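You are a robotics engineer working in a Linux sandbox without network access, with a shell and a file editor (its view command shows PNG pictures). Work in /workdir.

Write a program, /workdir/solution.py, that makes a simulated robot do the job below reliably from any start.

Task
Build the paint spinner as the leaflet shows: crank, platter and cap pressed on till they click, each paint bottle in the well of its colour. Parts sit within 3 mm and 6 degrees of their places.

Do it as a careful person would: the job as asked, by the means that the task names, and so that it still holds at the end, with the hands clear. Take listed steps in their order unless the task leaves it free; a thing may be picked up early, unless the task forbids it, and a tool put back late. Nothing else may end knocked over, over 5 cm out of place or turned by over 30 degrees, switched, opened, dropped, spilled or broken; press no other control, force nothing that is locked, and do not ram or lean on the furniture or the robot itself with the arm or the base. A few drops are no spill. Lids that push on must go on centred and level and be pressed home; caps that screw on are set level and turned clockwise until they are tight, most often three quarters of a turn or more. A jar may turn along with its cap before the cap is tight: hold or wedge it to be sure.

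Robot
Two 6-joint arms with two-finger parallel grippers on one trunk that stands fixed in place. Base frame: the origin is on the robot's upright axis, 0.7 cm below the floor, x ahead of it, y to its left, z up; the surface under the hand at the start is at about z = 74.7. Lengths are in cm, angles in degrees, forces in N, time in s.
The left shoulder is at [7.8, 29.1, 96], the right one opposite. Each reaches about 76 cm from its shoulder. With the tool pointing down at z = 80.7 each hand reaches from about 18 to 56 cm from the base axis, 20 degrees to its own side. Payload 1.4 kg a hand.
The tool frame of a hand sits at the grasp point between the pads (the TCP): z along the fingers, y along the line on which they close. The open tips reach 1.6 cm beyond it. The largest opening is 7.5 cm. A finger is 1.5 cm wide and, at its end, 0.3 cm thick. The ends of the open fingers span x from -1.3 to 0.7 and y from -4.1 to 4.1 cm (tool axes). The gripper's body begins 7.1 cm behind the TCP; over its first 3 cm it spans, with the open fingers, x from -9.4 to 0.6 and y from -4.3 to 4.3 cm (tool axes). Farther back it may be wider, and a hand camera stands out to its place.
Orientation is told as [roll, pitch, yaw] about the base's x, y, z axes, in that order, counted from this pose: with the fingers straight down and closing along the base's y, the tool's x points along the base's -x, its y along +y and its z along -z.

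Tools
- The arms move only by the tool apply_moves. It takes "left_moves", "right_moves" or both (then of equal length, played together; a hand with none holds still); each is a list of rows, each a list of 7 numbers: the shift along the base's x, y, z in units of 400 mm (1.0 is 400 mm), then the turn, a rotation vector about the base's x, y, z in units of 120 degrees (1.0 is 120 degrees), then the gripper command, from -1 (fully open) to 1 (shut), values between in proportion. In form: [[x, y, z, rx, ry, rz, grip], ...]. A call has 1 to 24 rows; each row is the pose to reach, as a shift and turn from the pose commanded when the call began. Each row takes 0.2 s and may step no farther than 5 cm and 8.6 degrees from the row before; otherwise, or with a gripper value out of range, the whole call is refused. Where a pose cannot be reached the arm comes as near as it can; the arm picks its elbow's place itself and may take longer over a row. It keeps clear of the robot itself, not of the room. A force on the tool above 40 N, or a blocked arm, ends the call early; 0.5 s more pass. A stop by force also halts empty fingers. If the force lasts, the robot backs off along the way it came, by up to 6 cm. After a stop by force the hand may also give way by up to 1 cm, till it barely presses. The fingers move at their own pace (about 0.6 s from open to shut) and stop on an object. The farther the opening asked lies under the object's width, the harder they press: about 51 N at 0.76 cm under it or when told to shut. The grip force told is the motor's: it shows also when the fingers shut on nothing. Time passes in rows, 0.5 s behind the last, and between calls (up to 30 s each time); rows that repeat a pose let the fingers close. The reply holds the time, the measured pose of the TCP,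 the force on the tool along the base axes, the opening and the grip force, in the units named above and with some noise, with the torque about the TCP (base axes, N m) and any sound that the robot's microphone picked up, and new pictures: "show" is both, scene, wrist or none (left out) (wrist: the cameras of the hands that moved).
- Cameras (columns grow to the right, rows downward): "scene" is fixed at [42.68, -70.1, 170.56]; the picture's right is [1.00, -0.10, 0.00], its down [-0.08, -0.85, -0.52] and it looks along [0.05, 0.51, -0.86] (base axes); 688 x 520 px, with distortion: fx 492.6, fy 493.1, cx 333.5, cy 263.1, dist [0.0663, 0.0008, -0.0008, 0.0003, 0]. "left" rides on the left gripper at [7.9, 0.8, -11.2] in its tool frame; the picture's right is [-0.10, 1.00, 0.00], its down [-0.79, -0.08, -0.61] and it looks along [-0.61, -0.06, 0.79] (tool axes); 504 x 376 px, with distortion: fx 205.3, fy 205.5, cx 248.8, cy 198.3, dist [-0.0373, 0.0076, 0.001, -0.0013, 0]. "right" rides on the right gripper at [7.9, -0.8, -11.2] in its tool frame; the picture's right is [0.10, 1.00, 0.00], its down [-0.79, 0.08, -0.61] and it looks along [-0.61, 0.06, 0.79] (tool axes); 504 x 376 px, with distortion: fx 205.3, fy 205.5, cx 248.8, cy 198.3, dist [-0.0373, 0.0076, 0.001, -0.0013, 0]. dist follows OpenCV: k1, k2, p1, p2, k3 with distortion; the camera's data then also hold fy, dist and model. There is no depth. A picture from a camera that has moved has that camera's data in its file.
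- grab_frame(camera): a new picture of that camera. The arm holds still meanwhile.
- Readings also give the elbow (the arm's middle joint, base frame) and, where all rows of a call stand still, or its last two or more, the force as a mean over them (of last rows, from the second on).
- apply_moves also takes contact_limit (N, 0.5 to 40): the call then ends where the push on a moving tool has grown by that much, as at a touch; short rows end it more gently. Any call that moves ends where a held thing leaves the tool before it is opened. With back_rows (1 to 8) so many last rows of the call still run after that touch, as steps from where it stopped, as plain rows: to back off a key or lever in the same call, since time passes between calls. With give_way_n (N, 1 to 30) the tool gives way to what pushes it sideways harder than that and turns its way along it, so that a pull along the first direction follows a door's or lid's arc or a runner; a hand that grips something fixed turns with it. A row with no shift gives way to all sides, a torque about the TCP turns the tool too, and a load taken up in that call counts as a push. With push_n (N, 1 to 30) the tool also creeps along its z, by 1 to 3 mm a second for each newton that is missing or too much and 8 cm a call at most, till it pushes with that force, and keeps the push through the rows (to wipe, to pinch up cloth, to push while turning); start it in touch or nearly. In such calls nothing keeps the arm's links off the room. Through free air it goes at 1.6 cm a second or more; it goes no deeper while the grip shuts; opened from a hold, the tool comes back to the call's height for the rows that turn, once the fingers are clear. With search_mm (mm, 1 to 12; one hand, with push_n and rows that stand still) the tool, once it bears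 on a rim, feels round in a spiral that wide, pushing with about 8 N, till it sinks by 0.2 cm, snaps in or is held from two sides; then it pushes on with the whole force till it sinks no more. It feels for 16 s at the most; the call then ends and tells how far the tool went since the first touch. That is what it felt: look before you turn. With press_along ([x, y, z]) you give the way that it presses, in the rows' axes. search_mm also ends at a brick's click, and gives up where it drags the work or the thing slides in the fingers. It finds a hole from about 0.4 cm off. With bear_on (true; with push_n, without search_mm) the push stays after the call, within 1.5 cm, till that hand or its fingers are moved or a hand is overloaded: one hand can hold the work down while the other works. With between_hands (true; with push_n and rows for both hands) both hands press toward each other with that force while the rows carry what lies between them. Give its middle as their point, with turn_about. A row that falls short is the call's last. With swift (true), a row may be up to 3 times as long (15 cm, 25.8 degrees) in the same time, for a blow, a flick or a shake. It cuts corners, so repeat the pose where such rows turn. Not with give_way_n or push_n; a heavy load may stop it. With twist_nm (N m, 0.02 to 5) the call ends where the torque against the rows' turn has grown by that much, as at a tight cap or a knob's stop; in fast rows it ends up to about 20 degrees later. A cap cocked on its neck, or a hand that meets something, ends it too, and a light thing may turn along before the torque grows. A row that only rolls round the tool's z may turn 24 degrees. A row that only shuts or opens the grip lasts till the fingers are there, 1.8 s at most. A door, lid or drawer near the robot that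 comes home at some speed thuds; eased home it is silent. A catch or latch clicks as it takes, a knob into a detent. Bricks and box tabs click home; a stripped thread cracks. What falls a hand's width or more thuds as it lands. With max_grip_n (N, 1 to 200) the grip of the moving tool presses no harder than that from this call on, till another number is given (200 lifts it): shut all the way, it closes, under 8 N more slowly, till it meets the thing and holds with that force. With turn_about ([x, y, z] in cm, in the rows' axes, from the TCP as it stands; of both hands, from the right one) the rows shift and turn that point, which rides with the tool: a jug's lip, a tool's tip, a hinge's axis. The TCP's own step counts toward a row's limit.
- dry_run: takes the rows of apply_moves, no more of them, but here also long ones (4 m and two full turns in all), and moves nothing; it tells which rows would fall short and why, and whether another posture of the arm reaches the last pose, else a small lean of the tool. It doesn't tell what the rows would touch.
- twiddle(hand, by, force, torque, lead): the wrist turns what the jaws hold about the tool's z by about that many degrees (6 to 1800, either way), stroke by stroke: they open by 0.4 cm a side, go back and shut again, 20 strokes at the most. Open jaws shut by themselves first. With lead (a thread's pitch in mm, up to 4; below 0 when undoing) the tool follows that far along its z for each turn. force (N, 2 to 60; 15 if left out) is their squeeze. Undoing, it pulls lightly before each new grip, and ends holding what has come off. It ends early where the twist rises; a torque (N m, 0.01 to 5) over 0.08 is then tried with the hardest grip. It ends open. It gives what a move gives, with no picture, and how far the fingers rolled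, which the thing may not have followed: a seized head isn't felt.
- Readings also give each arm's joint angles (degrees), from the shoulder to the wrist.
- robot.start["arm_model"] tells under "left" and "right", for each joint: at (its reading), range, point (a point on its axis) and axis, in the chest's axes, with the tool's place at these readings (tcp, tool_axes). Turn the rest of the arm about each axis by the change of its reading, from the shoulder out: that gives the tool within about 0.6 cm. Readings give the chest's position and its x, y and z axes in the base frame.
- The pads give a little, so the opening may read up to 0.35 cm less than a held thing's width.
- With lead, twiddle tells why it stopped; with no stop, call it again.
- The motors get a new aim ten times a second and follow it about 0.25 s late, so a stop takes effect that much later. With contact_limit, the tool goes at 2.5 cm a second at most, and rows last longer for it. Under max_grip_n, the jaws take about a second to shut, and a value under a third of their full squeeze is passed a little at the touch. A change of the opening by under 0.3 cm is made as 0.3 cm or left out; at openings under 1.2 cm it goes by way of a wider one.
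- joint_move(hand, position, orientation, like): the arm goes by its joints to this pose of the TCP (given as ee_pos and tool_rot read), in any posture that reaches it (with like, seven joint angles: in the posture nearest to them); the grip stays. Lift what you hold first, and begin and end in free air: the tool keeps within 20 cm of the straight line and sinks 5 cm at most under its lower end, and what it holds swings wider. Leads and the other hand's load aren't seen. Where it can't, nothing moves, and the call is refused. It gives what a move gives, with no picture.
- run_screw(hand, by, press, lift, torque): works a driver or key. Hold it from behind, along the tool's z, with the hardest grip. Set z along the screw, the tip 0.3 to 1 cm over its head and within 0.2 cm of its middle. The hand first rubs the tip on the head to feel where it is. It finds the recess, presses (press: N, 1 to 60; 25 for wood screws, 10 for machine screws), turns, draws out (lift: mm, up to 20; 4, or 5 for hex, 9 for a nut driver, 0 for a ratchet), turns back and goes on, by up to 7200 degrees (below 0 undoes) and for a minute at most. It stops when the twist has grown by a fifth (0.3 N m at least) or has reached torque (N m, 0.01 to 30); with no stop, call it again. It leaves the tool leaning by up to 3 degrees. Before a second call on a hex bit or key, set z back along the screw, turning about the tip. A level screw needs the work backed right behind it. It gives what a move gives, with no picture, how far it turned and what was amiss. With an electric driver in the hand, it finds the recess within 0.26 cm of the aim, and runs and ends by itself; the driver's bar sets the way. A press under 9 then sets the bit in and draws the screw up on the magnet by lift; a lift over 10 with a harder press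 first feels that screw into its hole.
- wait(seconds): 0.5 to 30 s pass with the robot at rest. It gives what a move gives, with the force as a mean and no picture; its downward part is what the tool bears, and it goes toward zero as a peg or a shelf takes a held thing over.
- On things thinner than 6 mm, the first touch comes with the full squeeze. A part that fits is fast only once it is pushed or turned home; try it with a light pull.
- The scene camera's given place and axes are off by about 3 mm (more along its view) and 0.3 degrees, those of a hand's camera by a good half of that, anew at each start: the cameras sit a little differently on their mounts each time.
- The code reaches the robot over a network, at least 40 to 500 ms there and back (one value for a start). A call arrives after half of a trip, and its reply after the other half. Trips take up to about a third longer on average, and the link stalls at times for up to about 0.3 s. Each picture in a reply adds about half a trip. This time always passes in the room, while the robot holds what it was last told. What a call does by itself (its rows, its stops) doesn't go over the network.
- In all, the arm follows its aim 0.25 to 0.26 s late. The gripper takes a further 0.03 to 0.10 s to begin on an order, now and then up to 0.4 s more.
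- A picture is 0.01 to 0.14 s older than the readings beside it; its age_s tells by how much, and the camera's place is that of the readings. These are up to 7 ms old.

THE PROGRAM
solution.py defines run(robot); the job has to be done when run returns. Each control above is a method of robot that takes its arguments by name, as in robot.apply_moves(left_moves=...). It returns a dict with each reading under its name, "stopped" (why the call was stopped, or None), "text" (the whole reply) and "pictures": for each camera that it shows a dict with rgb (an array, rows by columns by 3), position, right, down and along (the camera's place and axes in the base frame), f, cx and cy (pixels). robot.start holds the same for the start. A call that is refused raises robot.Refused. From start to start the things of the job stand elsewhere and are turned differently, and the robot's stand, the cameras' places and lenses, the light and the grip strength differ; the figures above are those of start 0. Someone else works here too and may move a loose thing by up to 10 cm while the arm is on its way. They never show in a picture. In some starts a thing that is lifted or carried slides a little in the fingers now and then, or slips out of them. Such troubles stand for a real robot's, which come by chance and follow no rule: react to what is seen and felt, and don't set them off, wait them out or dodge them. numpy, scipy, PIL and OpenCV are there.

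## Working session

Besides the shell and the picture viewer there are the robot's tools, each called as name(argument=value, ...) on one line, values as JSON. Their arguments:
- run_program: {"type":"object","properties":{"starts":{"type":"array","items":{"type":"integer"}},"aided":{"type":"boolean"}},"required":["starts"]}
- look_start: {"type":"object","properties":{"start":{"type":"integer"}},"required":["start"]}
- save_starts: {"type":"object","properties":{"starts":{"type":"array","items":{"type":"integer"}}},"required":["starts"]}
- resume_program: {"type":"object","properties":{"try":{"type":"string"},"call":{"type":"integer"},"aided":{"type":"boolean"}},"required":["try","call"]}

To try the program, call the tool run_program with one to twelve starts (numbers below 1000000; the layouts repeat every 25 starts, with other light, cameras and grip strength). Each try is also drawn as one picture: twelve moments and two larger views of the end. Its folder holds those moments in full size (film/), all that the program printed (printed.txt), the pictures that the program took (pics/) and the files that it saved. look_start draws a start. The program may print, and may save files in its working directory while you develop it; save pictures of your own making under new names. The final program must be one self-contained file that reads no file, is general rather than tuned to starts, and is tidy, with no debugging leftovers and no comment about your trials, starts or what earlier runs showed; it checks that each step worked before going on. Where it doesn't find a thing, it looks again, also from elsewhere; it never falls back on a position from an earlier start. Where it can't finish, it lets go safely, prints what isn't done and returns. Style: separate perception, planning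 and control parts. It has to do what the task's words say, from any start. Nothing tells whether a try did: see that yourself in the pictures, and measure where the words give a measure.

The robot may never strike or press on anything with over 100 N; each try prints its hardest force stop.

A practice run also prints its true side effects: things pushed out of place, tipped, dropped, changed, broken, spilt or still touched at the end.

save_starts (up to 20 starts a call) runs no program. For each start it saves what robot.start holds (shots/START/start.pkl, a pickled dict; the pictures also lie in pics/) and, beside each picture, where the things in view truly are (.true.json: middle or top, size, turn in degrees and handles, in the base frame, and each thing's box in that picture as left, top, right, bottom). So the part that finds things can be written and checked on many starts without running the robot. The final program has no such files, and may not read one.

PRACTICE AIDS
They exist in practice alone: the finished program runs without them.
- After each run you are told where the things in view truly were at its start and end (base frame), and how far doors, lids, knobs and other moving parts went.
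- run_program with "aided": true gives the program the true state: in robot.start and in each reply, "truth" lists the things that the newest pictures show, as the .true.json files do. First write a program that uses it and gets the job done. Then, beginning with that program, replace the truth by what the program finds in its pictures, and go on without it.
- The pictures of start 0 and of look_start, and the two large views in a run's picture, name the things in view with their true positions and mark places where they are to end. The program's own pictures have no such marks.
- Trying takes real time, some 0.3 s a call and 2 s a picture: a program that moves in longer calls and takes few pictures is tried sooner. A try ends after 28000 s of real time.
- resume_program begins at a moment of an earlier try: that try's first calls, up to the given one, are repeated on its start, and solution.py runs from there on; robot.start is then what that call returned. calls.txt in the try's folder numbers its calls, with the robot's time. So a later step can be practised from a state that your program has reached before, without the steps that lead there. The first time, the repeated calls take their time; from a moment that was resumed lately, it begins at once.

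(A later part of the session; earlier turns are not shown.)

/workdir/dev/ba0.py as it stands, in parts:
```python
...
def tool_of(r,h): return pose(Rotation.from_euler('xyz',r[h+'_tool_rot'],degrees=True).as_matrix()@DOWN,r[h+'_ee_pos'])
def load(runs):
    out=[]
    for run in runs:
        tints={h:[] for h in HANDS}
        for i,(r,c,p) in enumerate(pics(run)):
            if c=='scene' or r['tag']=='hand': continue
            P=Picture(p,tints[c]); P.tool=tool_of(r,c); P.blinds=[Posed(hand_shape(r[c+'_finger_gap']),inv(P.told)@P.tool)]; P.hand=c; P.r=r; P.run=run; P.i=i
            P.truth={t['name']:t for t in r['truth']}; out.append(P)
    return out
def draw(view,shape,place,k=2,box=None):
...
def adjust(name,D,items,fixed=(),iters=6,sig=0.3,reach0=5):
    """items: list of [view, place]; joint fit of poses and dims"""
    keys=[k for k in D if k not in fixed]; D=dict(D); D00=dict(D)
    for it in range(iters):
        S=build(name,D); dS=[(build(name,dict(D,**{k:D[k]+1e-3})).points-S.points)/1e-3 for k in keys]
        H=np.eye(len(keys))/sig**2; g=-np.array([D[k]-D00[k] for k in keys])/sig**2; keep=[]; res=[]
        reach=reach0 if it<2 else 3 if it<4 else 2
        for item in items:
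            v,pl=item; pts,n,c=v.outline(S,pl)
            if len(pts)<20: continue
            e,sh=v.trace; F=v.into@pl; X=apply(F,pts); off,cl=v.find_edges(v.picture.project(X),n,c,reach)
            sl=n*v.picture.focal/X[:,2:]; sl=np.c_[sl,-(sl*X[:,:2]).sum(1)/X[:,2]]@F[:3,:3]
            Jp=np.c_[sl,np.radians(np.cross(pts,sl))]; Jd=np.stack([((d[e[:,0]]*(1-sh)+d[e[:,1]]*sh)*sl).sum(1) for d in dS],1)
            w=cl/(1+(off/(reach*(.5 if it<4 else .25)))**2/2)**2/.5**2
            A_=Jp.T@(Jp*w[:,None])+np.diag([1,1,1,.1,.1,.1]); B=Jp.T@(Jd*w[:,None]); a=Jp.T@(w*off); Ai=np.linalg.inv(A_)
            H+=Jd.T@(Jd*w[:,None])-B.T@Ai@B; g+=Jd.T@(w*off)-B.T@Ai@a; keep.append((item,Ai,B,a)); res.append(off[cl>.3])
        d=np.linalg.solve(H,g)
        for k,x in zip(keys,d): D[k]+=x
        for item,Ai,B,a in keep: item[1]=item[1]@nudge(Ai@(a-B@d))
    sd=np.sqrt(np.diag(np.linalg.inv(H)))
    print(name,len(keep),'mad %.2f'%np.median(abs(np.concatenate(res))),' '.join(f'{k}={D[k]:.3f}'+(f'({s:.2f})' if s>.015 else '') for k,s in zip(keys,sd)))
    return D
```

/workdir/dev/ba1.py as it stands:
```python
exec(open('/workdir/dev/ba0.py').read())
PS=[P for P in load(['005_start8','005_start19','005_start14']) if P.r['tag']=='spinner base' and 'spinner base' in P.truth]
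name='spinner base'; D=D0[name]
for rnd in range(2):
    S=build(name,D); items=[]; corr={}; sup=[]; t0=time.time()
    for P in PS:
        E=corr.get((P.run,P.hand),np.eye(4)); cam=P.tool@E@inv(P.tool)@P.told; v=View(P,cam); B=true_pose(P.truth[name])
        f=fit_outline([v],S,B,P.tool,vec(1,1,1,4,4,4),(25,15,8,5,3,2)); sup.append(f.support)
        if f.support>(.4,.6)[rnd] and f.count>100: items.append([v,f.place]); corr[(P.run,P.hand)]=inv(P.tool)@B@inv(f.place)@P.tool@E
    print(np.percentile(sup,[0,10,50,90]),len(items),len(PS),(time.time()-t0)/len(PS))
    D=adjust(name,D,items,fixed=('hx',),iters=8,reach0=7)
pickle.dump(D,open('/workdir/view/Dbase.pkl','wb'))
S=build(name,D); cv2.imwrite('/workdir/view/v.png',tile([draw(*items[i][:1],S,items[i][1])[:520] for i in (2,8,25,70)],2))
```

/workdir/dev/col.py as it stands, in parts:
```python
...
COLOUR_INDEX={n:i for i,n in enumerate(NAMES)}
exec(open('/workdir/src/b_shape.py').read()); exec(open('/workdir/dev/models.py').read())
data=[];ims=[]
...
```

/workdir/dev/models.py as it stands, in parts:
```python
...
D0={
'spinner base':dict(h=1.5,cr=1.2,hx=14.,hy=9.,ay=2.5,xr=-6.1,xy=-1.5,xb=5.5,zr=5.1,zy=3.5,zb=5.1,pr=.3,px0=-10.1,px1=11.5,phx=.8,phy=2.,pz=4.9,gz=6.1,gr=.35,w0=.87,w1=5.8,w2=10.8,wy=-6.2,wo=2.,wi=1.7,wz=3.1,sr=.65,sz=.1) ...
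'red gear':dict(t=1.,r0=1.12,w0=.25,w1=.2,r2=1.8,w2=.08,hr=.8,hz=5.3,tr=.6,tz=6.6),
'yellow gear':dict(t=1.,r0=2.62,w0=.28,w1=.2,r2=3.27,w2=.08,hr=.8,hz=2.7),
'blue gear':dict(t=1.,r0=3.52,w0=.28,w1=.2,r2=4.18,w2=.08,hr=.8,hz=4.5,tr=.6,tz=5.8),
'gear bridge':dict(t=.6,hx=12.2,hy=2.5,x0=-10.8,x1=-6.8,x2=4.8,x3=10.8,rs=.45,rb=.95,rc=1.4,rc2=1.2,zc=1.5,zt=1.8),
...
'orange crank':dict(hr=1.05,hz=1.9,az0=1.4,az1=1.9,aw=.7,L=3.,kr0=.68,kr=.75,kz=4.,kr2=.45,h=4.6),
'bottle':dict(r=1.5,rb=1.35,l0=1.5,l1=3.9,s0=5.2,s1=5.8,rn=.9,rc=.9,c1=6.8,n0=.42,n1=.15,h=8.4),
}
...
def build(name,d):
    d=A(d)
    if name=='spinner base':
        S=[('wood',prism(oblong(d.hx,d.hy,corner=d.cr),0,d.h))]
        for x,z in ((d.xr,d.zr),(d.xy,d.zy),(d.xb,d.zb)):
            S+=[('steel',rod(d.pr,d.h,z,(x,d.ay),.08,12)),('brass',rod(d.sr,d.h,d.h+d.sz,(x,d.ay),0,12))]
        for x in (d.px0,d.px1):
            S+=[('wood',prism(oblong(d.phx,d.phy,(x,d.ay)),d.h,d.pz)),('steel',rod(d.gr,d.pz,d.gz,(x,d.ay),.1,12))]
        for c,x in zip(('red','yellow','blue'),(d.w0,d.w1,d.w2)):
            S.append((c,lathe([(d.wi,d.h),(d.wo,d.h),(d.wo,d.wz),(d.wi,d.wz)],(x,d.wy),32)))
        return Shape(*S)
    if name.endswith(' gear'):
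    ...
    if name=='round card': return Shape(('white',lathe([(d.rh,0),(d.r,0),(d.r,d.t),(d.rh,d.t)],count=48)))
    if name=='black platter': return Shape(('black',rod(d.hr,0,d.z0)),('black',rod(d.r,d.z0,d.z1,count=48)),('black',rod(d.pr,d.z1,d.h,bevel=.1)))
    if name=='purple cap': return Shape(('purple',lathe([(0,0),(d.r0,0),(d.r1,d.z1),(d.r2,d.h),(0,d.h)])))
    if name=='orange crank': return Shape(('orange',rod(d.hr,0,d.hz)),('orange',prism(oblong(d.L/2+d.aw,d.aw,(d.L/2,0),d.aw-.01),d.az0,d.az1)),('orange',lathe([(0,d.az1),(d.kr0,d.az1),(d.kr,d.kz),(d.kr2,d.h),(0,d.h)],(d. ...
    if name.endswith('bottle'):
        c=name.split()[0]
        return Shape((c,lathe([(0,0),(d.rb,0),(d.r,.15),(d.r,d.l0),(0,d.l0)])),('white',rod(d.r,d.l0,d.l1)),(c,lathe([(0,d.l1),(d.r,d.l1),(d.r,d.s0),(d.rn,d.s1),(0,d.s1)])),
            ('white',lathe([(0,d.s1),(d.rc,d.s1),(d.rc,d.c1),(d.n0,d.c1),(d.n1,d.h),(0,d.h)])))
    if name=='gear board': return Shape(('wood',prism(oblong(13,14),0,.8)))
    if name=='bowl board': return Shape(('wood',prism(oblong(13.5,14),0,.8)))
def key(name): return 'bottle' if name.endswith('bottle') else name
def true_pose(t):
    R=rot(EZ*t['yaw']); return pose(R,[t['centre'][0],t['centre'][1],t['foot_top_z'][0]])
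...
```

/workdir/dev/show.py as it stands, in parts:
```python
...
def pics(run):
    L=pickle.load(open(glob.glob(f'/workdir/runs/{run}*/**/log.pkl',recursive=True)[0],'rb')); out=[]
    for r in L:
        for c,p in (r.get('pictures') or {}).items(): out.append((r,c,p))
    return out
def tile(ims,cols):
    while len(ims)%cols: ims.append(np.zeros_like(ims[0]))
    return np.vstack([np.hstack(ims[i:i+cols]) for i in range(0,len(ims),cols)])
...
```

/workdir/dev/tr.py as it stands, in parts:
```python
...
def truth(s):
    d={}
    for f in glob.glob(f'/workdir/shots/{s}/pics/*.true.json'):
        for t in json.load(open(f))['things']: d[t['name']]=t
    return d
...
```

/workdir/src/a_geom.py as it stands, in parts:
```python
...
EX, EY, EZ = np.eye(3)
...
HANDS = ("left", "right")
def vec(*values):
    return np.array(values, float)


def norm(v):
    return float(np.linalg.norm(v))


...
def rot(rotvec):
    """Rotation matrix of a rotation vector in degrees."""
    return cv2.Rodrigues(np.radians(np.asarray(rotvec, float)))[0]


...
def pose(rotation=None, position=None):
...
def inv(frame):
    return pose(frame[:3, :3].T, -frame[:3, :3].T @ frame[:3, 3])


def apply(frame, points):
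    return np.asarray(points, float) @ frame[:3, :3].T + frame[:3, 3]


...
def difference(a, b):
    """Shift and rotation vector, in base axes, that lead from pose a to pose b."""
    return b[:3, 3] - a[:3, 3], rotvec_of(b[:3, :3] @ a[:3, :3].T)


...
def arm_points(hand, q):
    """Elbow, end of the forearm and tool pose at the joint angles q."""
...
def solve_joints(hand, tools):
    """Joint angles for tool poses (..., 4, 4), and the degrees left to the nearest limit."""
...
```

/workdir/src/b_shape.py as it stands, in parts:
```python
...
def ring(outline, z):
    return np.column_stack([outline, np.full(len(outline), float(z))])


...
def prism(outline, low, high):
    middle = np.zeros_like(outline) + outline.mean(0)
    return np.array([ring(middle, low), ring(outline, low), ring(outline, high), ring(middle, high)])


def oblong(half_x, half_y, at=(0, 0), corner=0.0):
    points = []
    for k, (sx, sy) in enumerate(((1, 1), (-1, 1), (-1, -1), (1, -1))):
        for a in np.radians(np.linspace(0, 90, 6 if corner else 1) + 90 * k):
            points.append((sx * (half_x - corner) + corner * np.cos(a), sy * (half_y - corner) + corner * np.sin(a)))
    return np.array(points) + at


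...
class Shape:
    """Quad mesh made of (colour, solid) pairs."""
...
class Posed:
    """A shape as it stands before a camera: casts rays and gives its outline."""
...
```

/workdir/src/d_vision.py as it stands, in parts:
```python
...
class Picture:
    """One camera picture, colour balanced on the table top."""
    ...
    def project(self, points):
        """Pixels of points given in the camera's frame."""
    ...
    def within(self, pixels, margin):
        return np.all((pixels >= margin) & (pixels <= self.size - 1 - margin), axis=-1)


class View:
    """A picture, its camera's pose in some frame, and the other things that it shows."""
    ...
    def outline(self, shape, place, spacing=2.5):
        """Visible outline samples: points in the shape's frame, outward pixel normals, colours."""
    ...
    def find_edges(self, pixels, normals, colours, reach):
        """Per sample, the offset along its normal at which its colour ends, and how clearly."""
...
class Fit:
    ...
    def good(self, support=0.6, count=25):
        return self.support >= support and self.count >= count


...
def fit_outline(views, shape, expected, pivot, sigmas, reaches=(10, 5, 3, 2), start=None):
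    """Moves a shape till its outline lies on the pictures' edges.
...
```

View /workdir/view/v.png

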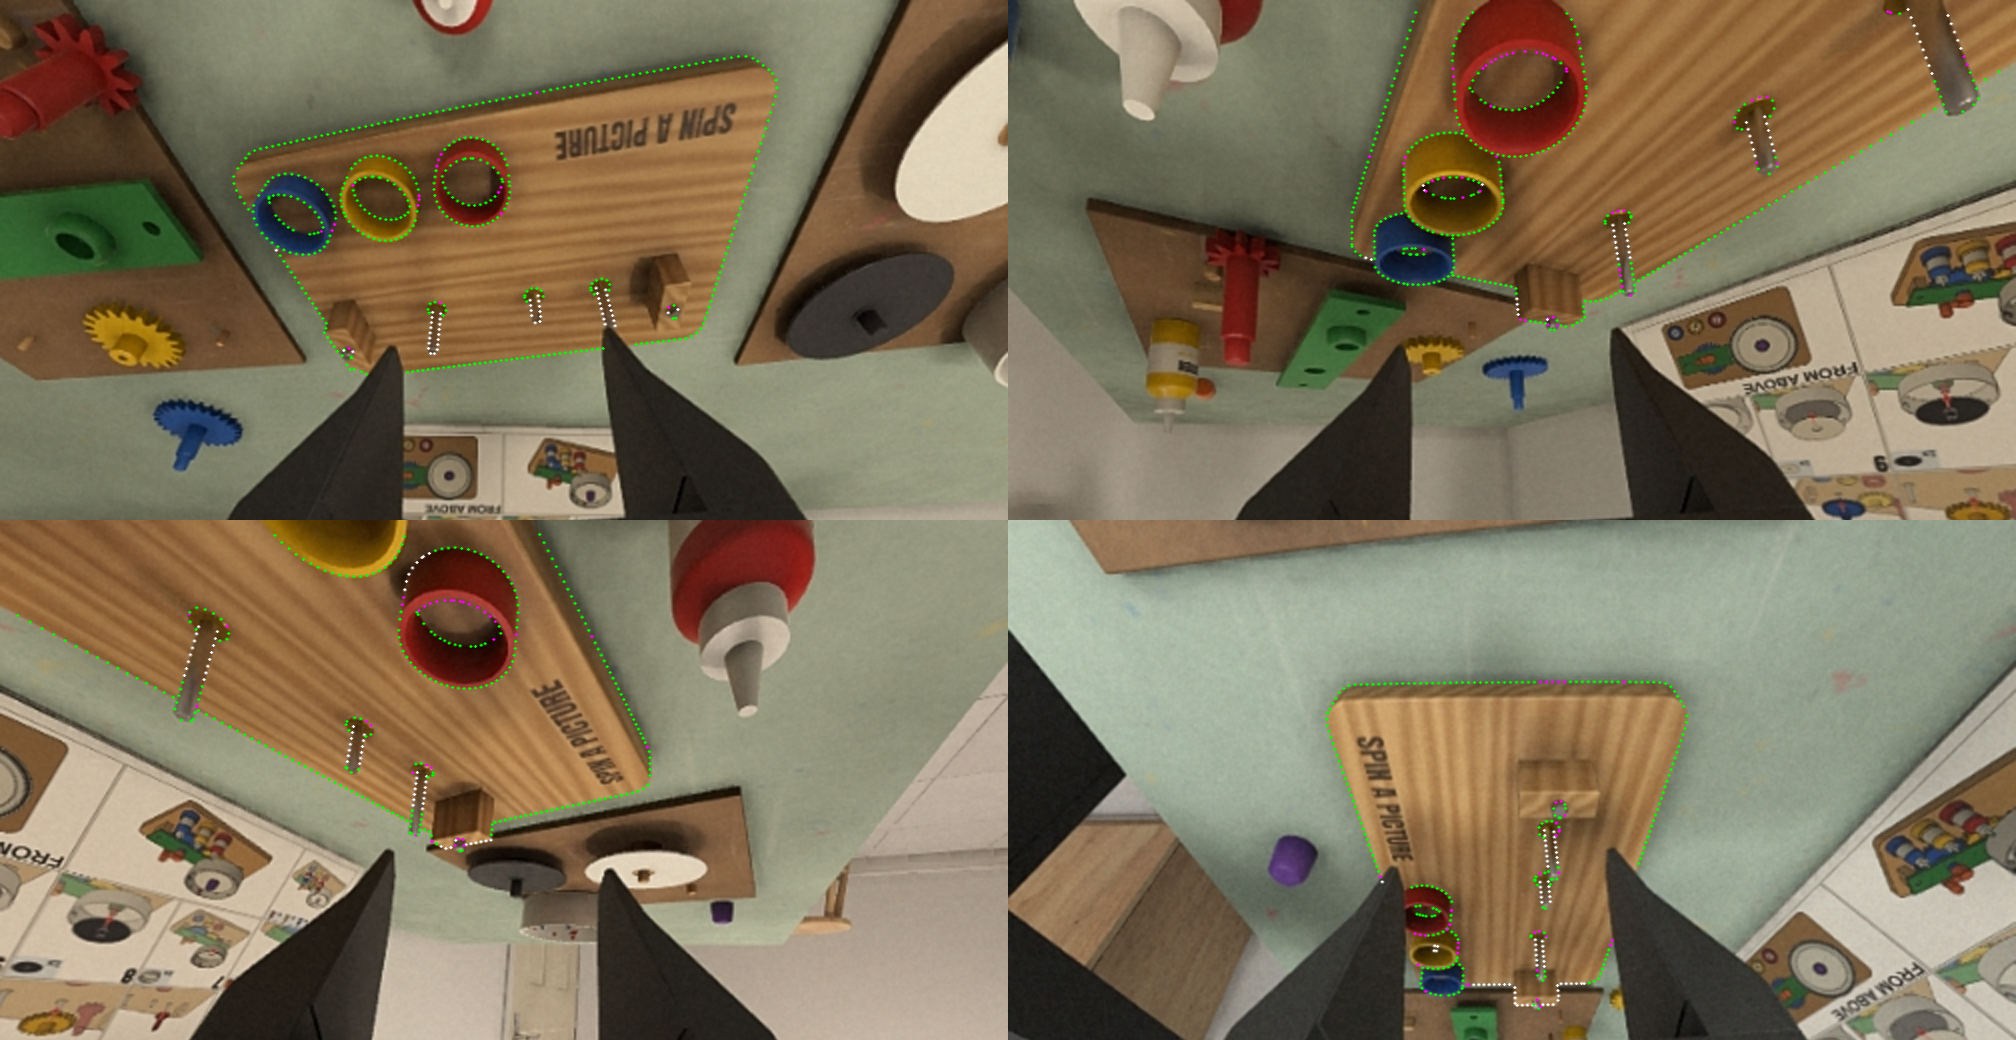

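```bash
cd /workdir; python3 - <<'E'
s=open('dev/models.py').read()
s=s.replace("dict(h=1.5,cr=1.2,hx=14.,hy=9.,ay=2.5,xr=-6.1,xy=-1.5,xb=5.5,zr=5.1,zy=3.5,zb=5.1,pr=.3,px0=-10.1,px1=11.5,phx=.8,phy=2.,pz=4.9,gz=6.1,gr=.35,w0=.87,w1=5.8,w2=10.8,wy=-6.2,wo=2.,wi=1.7,wz=3.1,sr=.65,sz=.1)",
"dict(h=1.8,bt=.1,bb=.1,cr=1.3,hx=14.,hy=9.,ay=2.5,xr=-6.,xy=-1.45,xb=5.5,zr=6.1,zy=4.4,zb=6.1,pr=.3,px0=-10.,px1=11.6,phx=.8,phy=2.,pz=4.9,gz=5.6,gr=.3,w0=1.,w1=6.,w2=11.,wy=-6.2,wo=1.93,wi=1.63,wz=3.4,sr=.65,sz=.1)")
s=s.replace("S=[('wood',prism(oblong(d.hx,d.hy,corner=d.cr),0,d.h))]","S=[('wood',np.array([ring(oblong(d.hx-i,d.hy-i,corner=d.cr-i)*k,z) for k,i,z in ((0,0,0),(1,d.bb,0),(1,0,d.bb),(1,0,d.h-d.bt),(1,d.bt,d.h),(0,0,d.h))]))]")
open('dev/models.py','w').write(s)
E
sed -i 's/6 if corner else 1/4 if corner else 1/' src/b_shape.py; sed -i "s/fixed=('hx',)/fixed=('w0','w2')/" dev/ba1.py; cat >> dev/ba1.py <<'E'
# lens check
for run in ['005_start8','005_start19','005_start14']:
  for h in HANDS:
    H=np.zeros((5,5)); g=np.zeros(5)
    for v,pl in items:
        P=v.picture
        if (P.run,P.hand)!=(run,h): continue
        pts,n,c=v.outline(S,pl); F=v.into@pl; X=apply(F,pts); px=P.project(X); off,cl=v.find_edges(px,n,c,2)
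        sl=n*P.focal/X[:,2:]; sl=np.c_[sl,-(sl*X[:,:2]).sum(1)/X[:,2]]@F[:3,:3]; Jp=np.c_[sl,np.radians(np.cross(pts,sl))]; a=(px-P.centre)/P.focal
        Jd=np.c_[(a*n).sum(1),n,(a*n).sum(1)*(a*a).sum(1),np.ones(len(n))]; w=cl/(1+(off/.6)**2/2)**2
        Ai=np.linalg.inv(Jp.T@(Jp*w[:,None])); B=Jp.T@(Jd*w[:,None]); H+=Jd.T@(Jd*w[:,None])-B.T@Ai@B; g+=Jd.T@(w*off)-B.T@Ai@Jp.T@(w*off)
    print(run,h,'df dcx dcy dk bias',np.linalg.solve(H,g))
rec=[]
for v,pl in items:
    P=v.picture; B=true_pose(P.truth[name]); cam=B@inv(pl)@v.camera
    L=pics(P.run) if 0 else None
    rec.append(dict(run=P.run,hand=P.hand,i=P.i,tool=P.tool,told=P.told,cam=cam,B=B,F=P.r[P.hand+'_mean force'],M=P.r[P.hand+'_moment'],cmd=P.r['cmd'],q=P.r[P.hand+'_joint angles']))
pickle.dump(rec,open('/workdir/view/kin.pkl','wb'))
from crop2 import aim
ims=[]
for x,z in ((D['xr'],D['zr']),(D['xy'],D['zy']),(D['xb'],D['zb']),(D['px0'],D['gz']),(D['px1'],D['gz'])):
    c=[]
    for v,pl in items:
        X=apply(v.into@pl,[x,D['ay'],z]); px=v.picture.project(X)
        if v.picture.within(px,15) and px[1]<165: c.append((norm(X)+.5*v.camera[2,3],px,v,pl))
    c.sort(key=lambda a:a[0])
    for _,px,v,pl in c[:2]:
        im=draw(v,S,pl,5); ims.append(cv2.getRectSubPix(im,(330,330),(px[0]*5,px[1]*5-70))[::-1,::-1])
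cv2.imwrite('/workdir/view/v.png',tile(ims[::2]+ims[1::2],5))
E
python3 dev/ba1.py; cat > dev/kin.py <<'E'
exec(open('/workdir/dev/ba0.py').read())
rec=pickle.load(open('/workdir/view/kin.pkl','rb'))
def jac(h,q):
    T=arm_points(h,q)[2]; return np.array([np.concatenate(difference(T,arm_points(h,q+np.eye(6)[k]*.01)[2]))*100 for k in range(6)]).T
def skew(v): return np.cross(np.eye(3),v)
for run in ['005_start8','005_start19','005_start14']:
  for h in HANDS:
    R_=[r for r in rec if (r['run'],r['hand'])==(run,h)]; Bf=R_[-1]['B']; R_=[r for r in R_ if np.allclose(r['B'],Bf)]
    Y=np.array([np.concatenate(difference(r['tool'],r['cam']@inv(r['told'])@r['tool'])) for r in R_])
    print(run,h,len(R_),'mean',Y.mean(0),'sd',Y.std(0))
    for model in ('tool','joint','both'):
        A_=[]
        for r in R_:
            T=r['tool']; q=solve_joints(h,T)[0]; cols=[np.r_[np.cross(EZ,T[:3,3]-Bf[:3,3])*np.pi/180,EZ][:,None]]
            if model!='joint': cols.append(np.kron(np.eye(2),T[:3,:3]))
            else: cols.append(np.kron(np.eye(2),T[:3,:3])[:,:3])
            if model!='tool': cols.append(jac(h,q))
            cols.append(np.eye(6)[:,:3])
            A_.append(np.hstack(cols))
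        A_=np.array(A_); W=1/vec(.1,.1,.1,.3,.3,.3); Aw=(A_*W[:,None]).reshape(-1,A_.shape[2]); pr=np.ones(A_.shape[2])*.1; pr[-3:]=10; pr[0]=10
        x=np.linalg.solve(Aw.T@Aw+np.diag(pr),Aw.T@(Y*W).ravel()); print('   ',model,'res',(Y-A_@x).std(0),'x',x)
E
python3 dev/kin.py
```

```text
[0.13 0.65 0.76 0.84] 110 120 0.030891545613606772
spinner base 110 mad 0.21 h=2.354(0.02) bt=0.091 bb=0.687(0.02) cr=1.408 hx=13.983 hy=8.965 ay=2.527 xr=-5.994 xy=-1.443 xb=5.501 zr=6.420(0.02) zy=4.844(0.02) zb=6.459(0.02) pr=0.283 px0=-9.993 px1=11.623 phx=0.760 phy=1.945 pz=5.333(0.02) gz=5.992(0.02) gr=0.289 w1=6.005 wy=-6.201 wo=1.931 wi=1.634 wz=3.980(0.02) sr=0.646 sz=0.105
[0.17 0.68 0.8  0.86] 110 120 0.02967770298322042
spinner base 110 mad 0.21 h=2.478(0.02) bt=0.095 bb=0.812(0.02) cr=1.411 hx=13.985 hy=8.968 ay=2.526 xr=-5.995 xy=-1.443 xb=5.499 zr=6.548(0.02) zy=4.970(0.02) zb=6.584(0.02) pr=0.284 px0=-9.993 px1=11.625 phx=0.760 phy=1.946 pz=5.457(0.02) gz=6.113(0.02) gr=0.292 w1=6.005 wy=-6.202 wo=1.932 wi=1.632 wz=4.102(0.02) sr=0.647 sz=0.104
005_start8 left df dcx dcy dk bias [-0.24 -0.36 -0.19 -0.07  0.03]
005_start8 right df dcx dcy dk bias [-0.26 -0.16 -0.74 -0.02  0.03]
005_start19 left df dcx dcy dk bias [-0.35 -0.19  0.17 -0.36 -0.04]
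005_start19 right df dcx dcy dk bias [-0.13 -0.19  0.44 -0.25 -0.02]
005_start14 left df dcx dcy dk bias [ 0.08 -0.22  0.51 -0.07 -0.06]
005_start14 right df dcx dcy dk bias [-0.39 -0.51 -0.15  0.02 -0.03]
005_start8 left 20 mean [-0.28 -0.07  0.91 -0.72 -1.91  1.33] sd [0.12 0.18 0.15 0.39 0.39 0.27]
    tool res [0.05 0.1  0.18 0.99 0.33 0.22] x [-0.26 -0.1  -0.12 -0.51 -0.65 -1.45 -1.58 -0.15 -0.03  0.43]
    joint res [0.04 0.08 0.08 0.25 0.12 0.19] x [ 0.16  0.04 -0.   -0.19  0.01 -0.49  0.5  -2.05  0.28  1.24 -0.78  0.09  0.48]
    both res [0.04 0.08 0.08 0.18 0.11 0.2 ] x [ 0.1   0.04 -0.05 -0.21 -0.13 -0.25 -0.68 -0.07 -0.38  0.47 -1.97  0.27  0.68 -0.73  0.14  0.54]
005_start8 right 20 mean [-0.35  0.38  0.83  0.75 -1.65  0.24] sd [0.13 0.13 0.16 0.12 0.17 0.19]
    tool res [0.09 0.07 0.17 0.79 0.43 0.2 ] x [-0.09 -0.45  0.06 -0.75  0.21 -1.33 -0.7  -0.21  0.46 -0.02]
    joint res [0.07 0.08 0.13 0.08 0.17 0.2 ] x [-0.26 -0.29  0.1  -0.36  0.27  0.23  0.27 -2.16 -0.23  0.53 -0.59 -0.23  0.37]
    both res [0.07 0.08 0.13 0.13 0.14 0.2 ] x [-0.19 -0.29  0.08 -0.38  0.15 -0.15 -0.22  0.33  0.25  0.26 -2.07 -0.2   0.22 -0.52 -0.25  0.39]
005_start19 left 20 mean [ 0.25  0.4   0.27  2.11 -0.07 -1.9 ] sd [0.11 0.21 0.16 0.91 0.64 0.51]
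    tool res [0.08 0.1  0.17 0.6  0.68 0.18] x [ 0.56 -0.03  0.33  0.03 -0.06  1.17  3.06  0.05  0.31  0.28]
    joint res [0.07 0.06 0.06 0.11 0.1  0.16] x [ 0.07 -0.17  0.11 -0.21  0.16  0.04 -0.42  1.84  0.8  -2.94  0.25 -0.28  0.01]
    both res [0.06 0.06 0.06 0.12 0.07 0.15] x [-0.02 -0.17  0.22 -0.22 -0.23 -0.05  1.38  0.06  0.07 -0.39  1.86  0.73 -1.4   0.33 -0.21  0.05]
005_start19 right 10 mean [-1.08  1.48  1.39  4.95 -4.23 -0.24] sd [0.58 0.3  0.61 0.52 0.54 0.3 ]
    tool res [0.19 0.26 0.58 1.86 1.94 0.5 ] x [ 0.48 -1.22  0.23 -2.21 -2.62 -4.85  2.04 -1.18  1.27 -1.06]
    joint res [0.15 0.1  0.17 0.12 0.19 0.16] x [-0.5  -0.5   0.04 -1.32  0.87 -0.16  2.48 -8.64  0.71 -0.91 -2.08 -0.84  0.46]
    both res [0.15 0.1  0.17 0.16 0.19 0.14] x [-0.43 -0.51  0.08 -1.32  0.23 -0.18  0.51  0.9  -0.13  2.48 -8.58  0.93 -0.51 -2.01 -0.89  0.49]
005_start14 left 15 mean [-0.02  0.31  0.38 -0.76  1.11  3.11] sd [0.07 0.09 0.1  0.72 0.86 0.56]
    tool res [0.04 0.09 0.1  0.26 0.16 0.24] x [ 0.62 -0.05 -0.   -0.03  0.09  0.08 -3.06 -0.    0.44  0.33]
    joint res [0.05 0.08 0.08 0.16 0.15 0.25] x [ 0.17 -0.11  0.22 -0.13  0.6   0.48 -0.54  0.37 -0.11  2.9  -0.3  -0.02  0.36]
    both res [0.05 0.08 0.08 0.12 0.09 0.25] x [ 0.17 -0.12  0.11 -0.15  0.02 -0.22 -1.46  0.57  0.58 -0.58  0.46 -0.03  1.45 -0.28 -0.04  0.4 ]
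005_start14 right 20 mean [ 0.08 -0.47  0.36 -1.13 -0.49  3.34] sd [0.23 0.16 0.29 1.27 1.08 0.3 ]
    tool res [0.1  0.1  0.25 0.47 0.36 0.33] x [-0.16 -0.09 -0.28 -0.58 -0.98  0.13 -3.89  0.11 -0.19 -0.13]
    joint res [0.08 0.08 0.16 0.2  0.17 0.24] x [ 0.14 -0.05  0.04 -0.52 -0.42  0.4   0.39 -0.37  1.26  3.97  0.17 -0.05  0.45]
    both res [0.08 0.08 0.16 0.23 0.16 0.24] x [ 0.18 -0.05 -0.11 -0.53  0.07 -0.09 -1.95 -0.38  0.43  0.39 -0.33  1.27  1.96  0.21 -0.07  0.48]
```

View /workdir/view/v.png

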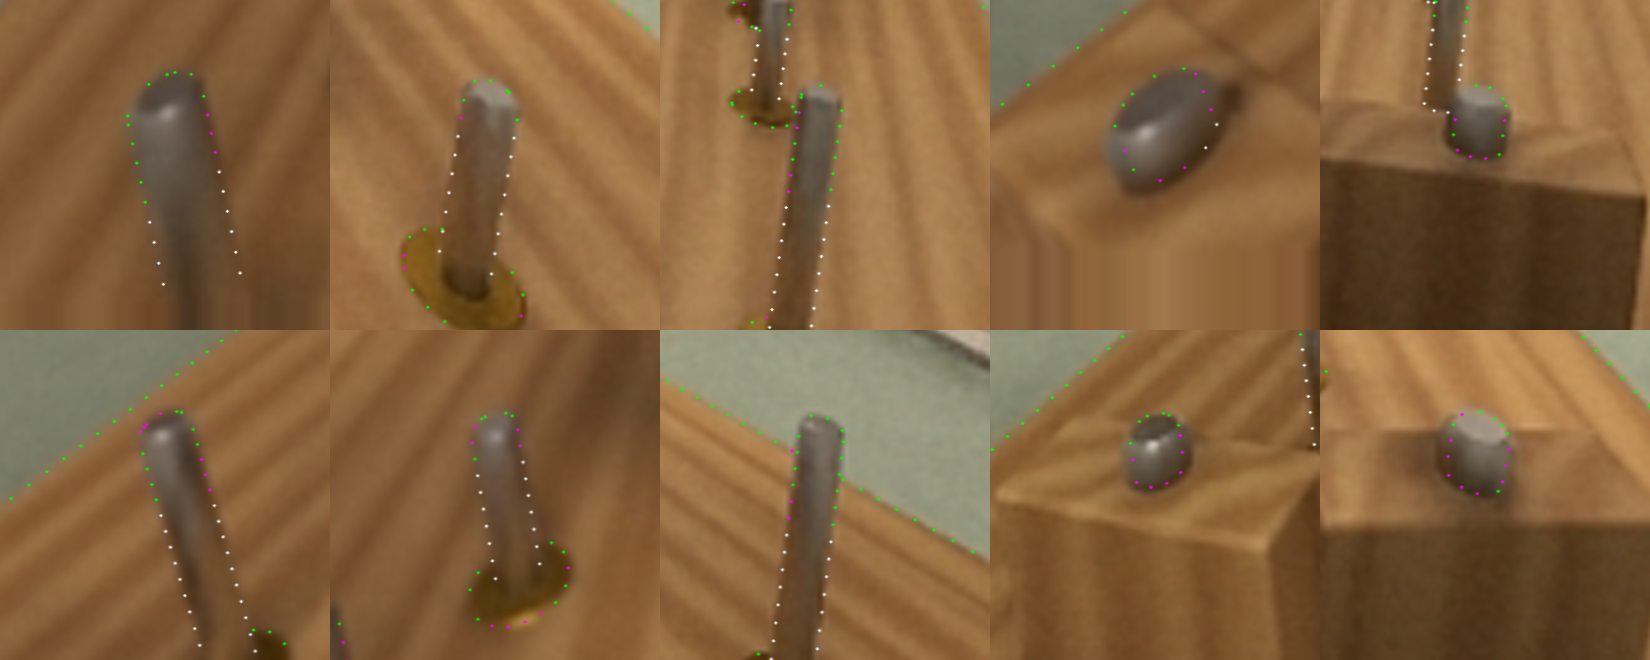

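```bash
cd /workdir
python3 - <<'E'
s=open('dev/models.py').read()
s=s.replace("'bottle':dict(","'fingers':dict(t0=2.7,t1=2.5,t2=1.6,t3=.75,t4=.5,t5=.28,x0=-9.4,x1=-8.4,x2=-5.3,x3=-3.1,x4=-1.8,x5=-.6,e0=.6,i0=0.),\n'bottle':dict(")
s=s.replace("    if name=='gear board'","""    if name=='fingers':
        out=[]
        for side in (1,-1):
            R=[]
            for k,z in enumerate((-6.2,-5,-3,-1,.3,1.6)):
                t=getattr(d,'t%d'%k); x0=getattr(d,'x%d'%k); e=.6+(d.e0-.6)*(1.6-z)/7.8; i=d.i0*(1.6-z)/7.8
                R.append(ring(oblong((e-x0)/2,(t-i)/2,((e+x0)/2,side*(GAP[0]+t+i)/2)),z))
            out.append(('black',np.array([R[0]*0+R[0].mean(0)]+R+[R[-1]*0+R[-1].mean(0)])))
        return Shape(*out)
    if name=='gear board'""")
s+="GAP=[7.5]\n"
open('dev/models.py','w').write(s)
s=open('dev/ba0.py').read()
s=s.replace("            v,pl=item; pts,n,c=v.outline(S,pl)","""            if len(item)>2 and item[2]!=GAP[0]:
                GAP[0]=item[2]; S=build(name,D); dS=[(build(name,dict(D,**{k:D[k]+1e-3})).points-S.points)/1e-3 for k in keys]
            v,pl=item[:2]; pts,n,c=v.outline(S,pl)""").replace("+np.diag([1,1,1,.1,.1,.1])","+np.diag([1,1,1]+[.1 if len(item)<3 else 1e6]*3)")
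open('dev/ba0.py','w').write(s)
E
cat > dev/ba2.py <<'E'
exec(open('/workdir/dev/ba0.py').read())
PS=[P for P in load(['006']) if P.r['tag'].startswith('gap')]*3
for s in range(25):
    st=pickle.load(open(f'/workdir/shots/{s}/start.pkl','rb'))
    for h in HANDS:
        P=Picture(st['pictures'][h],[]); P.tool=tool_of(st,h); P.r=st; P.hand=h; PS.append(P)
body=Shape(('black',prism(oblong(5.2,9,(-4.4,0)),-14,-5.8)))
D=D0['fingers']; items=[]
for P in PS:
    GAP[0]=P.r[P.hand+'_finger_gap']; cam=inv(P.tool)@P.told; P.blinds=[Posed(body,inv(cam))]; v=View(P,cam)
    f=fit_outline([v],build('fingers',D),np.eye(4),np.eye(4),vec(.3,.3,.3,.01,.01,.01)); items.append([v,f.place,GAP[0]])
D=adjust('fingers',D,items,iters=8,fixed=('x0',))
for h in HANDS:
    X=np.array([(inv(pl)@v.camera)[:3,3] for v,pl,g in items[24:] if v.picture.hand==h]); print(h,X.mean(0),X.std(0))
print(np.array([(inv(pl)@v.camera)[:3,3] for v,pl,g in items[:8]]).T)
ims=[]
for i in (4,6,7,30): GAP[0]=items[i][2]; ims.append(draw(items[i][0],build('fingers',D),items[i][1],3,330))
PS=load(['005_start8','005_start19','005_start14']); out={'fingers':D}
for name in ['red gear','yellow gear','blue gear','gear bridge','splash guard','round card','black platter','purple cap','orange crank','yellow paint bottle']:
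  D=D0[key(name)]
  for rnd in range(2):
    S=build(name,D); items=[]; sups=[]
    for P in PS:
        t=P.truth.get(name)
        if not t or norm(t['centre']-P.told[:3,3])>(26 if name=='gear bridge' else 21): continue
        v=View(P,P.told); T=true_pose(t); c=[T]
        if name.endswith(' gear'): c=[T@pose(rot(EZ*k*90/{'r':10,'y':20,'b':26}[name[0]])) for k in range(4)]
        if name=='orange crank': c=[pose(rot(EZ*t['yaw'])@rot(EX*s),t['centre'])@pose(None,-S.middle) for s in (90,-90)]
        f=max((fit_outline([v],S,T,pose(None,t['centre']),vec(1,1,1,4,4,4),(25,15,8,5,3,2)) for T in c),key=lambda f:f.support)
        if f.count>80: sups.append(f.support)
        if f.good(.5,80): items.append([v,f.place])
    D=adjust(name,D,items,iters=8,fixed={'red gear':['tz'],'yellow gear':['r2'],'blue gear':['r2'],'gear bridge':['hx'],'splash guard':['r1'],'round card':['r'],'black platter':['r','z0'],'purple cap':['h'],'orange crank':['h']}.get(name,['h']))
  print('   ',np.array(sups)); out[name]=D; items.sort(key=lambda it:-len(it[0].outline(S,it[1])[0]))
  for it in (items[0],items[len(items)//2]): ims.append(draw(it[0],build(name,D),it[1],3,330))
pickle.dump(out,open('/workdir/view/Dparts.pkl','wb'))
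cv2.imwrite('/workdir/view/v.png',tile(ims,6))
E
time python3 dev/ba2.py | awk 'NR<8 || NR%3!=1'
```

```text
Traceback (most recent call last):
  File "/workdir/dev/ba2.py", line 2, in <module>
    PS=[P for P in load(['006']) if P.r['tag'].startswith('gap')]*3
                   ~~~~^^^^^^^^^
  File "<string>", line 14, in load
KeyError: 'truth'

real	0m0.443s
user	0m0.396s
sys	0m0.048s
```

View /workdir/view/v.png

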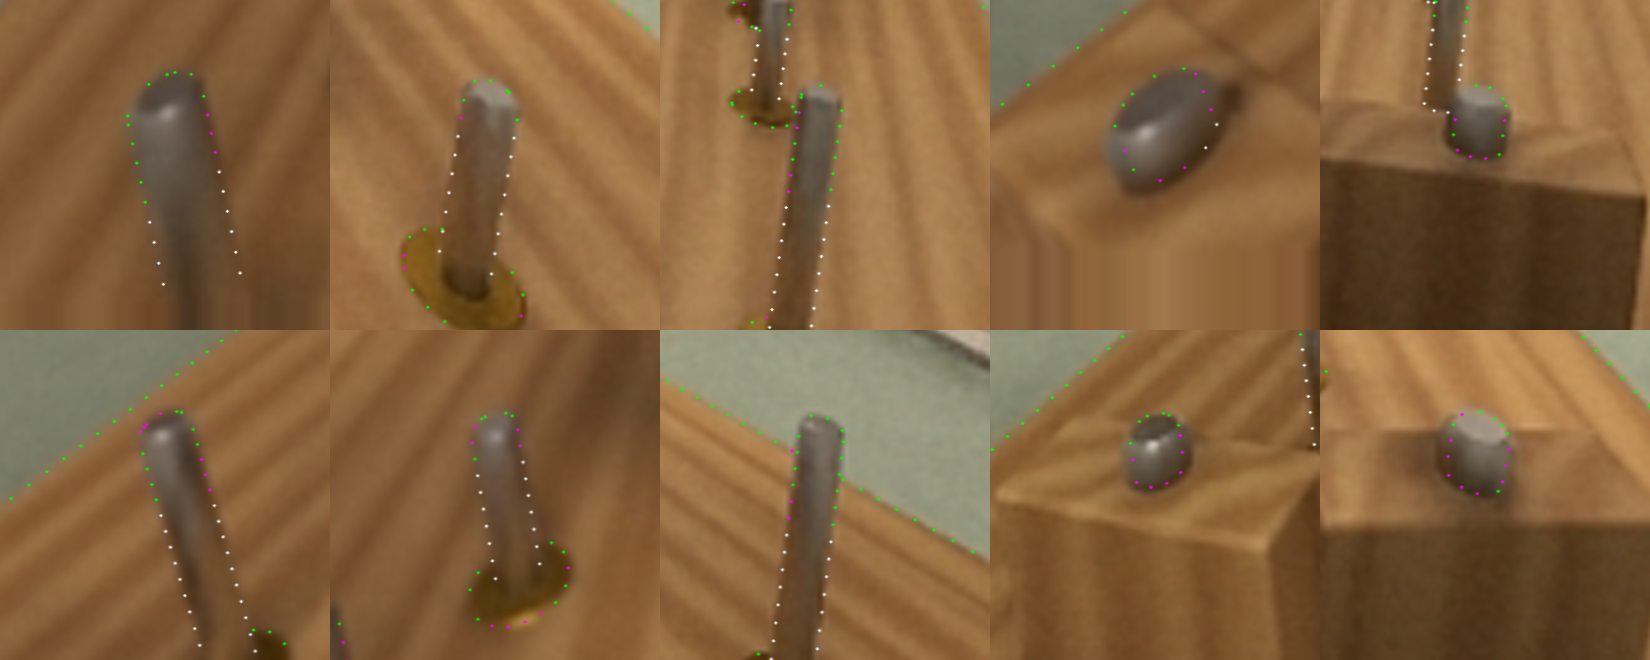

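```bash
cd /workdir; sed -i "s/for t in r\['truth'\]}; out.append/for t in r.get('truth',[])}; out.append/" dev/ba0.py; rm view/v.png; time python3 dev/ba2.py | awk 'NR<7 || NR%3!=1'
```

```text
fingers 74 mad 0.11 t0=2.566 t1=2.336 t2=1.523 t3=0.712 t4=0.506 t5=0.274 x1=-8.400(0.30) x2=-4.555(0.04) x3=-2.940(0.02) x4=-1.904 x5=-0.490 e0=0.653 i0=0.299
left [  7.86   0.79 -11.12] [0.17 0.1  0.21]
right [  7.92  -0.76 -11.17] [0.19 0.11 0.18]
[[  7.86   7.89   7.89   8.3    7.77   7.77   7.77   8.13]
 [  0.7    0.69   0.69   0.73  -0.84  -0.84  -0.86  -0.89]
 [-11.4  -11.46 -11.45 -11.84 -11.07 -11.08 -11.08 -11.39]]
red gear 12 mad 0.14 t=0.900 r0=1.124 w0=0.243 w1=0.202 r2=1.772 w2=0.078 hr=0.780 hz=5.333 tr=0.579
    [0.99 0.98 0.86 0.91 0.9  0.98 0.98 0.49 0.9  0.93 0.95 0.95 0.9 ]
yellow gear 11 mad 0.15 t=0.919 r0=2.619 w0=0.258 w1=0.204 w2=0.077 hr=0.865 hz=2.666
    [0.98 0.99 0.9  0.93 0.9  0.92 0.98 0.31 0.81 0.86 0.3  0.87 0.63]
blue gear 5 mad 0.14 t=0.915 r0=3.534 w0=0.259 w1=0.200 w2=0.086 hr=0.878 hz=4.329(0.02) tr=0.576 tz=5.807
    [0.97 1.   0.27 0.88 1.   0.99]
gear bridge 27 mad 0.08 t=0.570 hy=2.481 x0=-10.814 x1=-6.850 x2=4.677 x3=10.812 rs=0.443 rb=0.972 rc=1.422(0.04) rc2=0.859 zc=1.574(0.04) zt=1.819(0.02)
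    [1.   0.91 0.98 0.96 0.96 0.95 0.88 0.95 1.   0.92 0.84 0.98 0.38 0.96 0.94 0.97 0.94 0.97 0.93 0.97 0.92 0.94 0.94 0.93 0.99 0.96 0.92]
splash guard 10 mad 0.16 r0=6.624 h=4.267 w=0.151(0.02) f=-0.020(0.02) rh=1.439
    [0.93 0.97 0.89 0.84 0.89 0.85 0.8  0.94 0.98 1.  ]
round card 13 mad 0.09 t=0.144 rh=0.955
    [0.88 0.92 1.   1.   0.94 0.93 1.   1.   0.93 0.91 1.   1.   0.97]
black platter 12 mad 0.12 z1=1.502(0.02) hr=1.000(0.30) pr=0.590(0.27) h=3.573(0.13)
    [0.99 0.95 0.9  0.96 0.99 1.   0.99 0.99 1.   0.98 0.95 0.98]
purple cap 12 mad 0.10 r0=1.365 r1=1.202 z1=2.298 r2=0.893(0.02)
    [1.   1.   1.   1.   1.   1.   1.   1.   1.   1.   1.   1.   0.49]
orange crank 10 mad 0.18 hr=1.094 hz=1.973 az0=1.482 az1=1.931 aw=0.791 L=2.919 kr0=0.708 kr=0.838 kz=3.969 kr2=0.493
    [0.98 0.96 1.   0.95 0.99 0.98 0.96 0.84 0.19 0.98 0.93]
yellow paint bottle 15 mad 0.14 r=1.513 rb=1.402 l0=1.921 l1=4.154 s0=5.084 s1=5.863 rn=0.834 rc=0.911 c1=6.798 n0=0.427 n1=0.191
    [0.99 0.76 0.92 1.   0.74 0.87 0.3  0.32 0.91 0.03 0.2  0.72 0.82 0.91 0.94 0.86 0.96 0.91]
real	0m26.216s
user	0m24.887s
sys	0m1.353s
```

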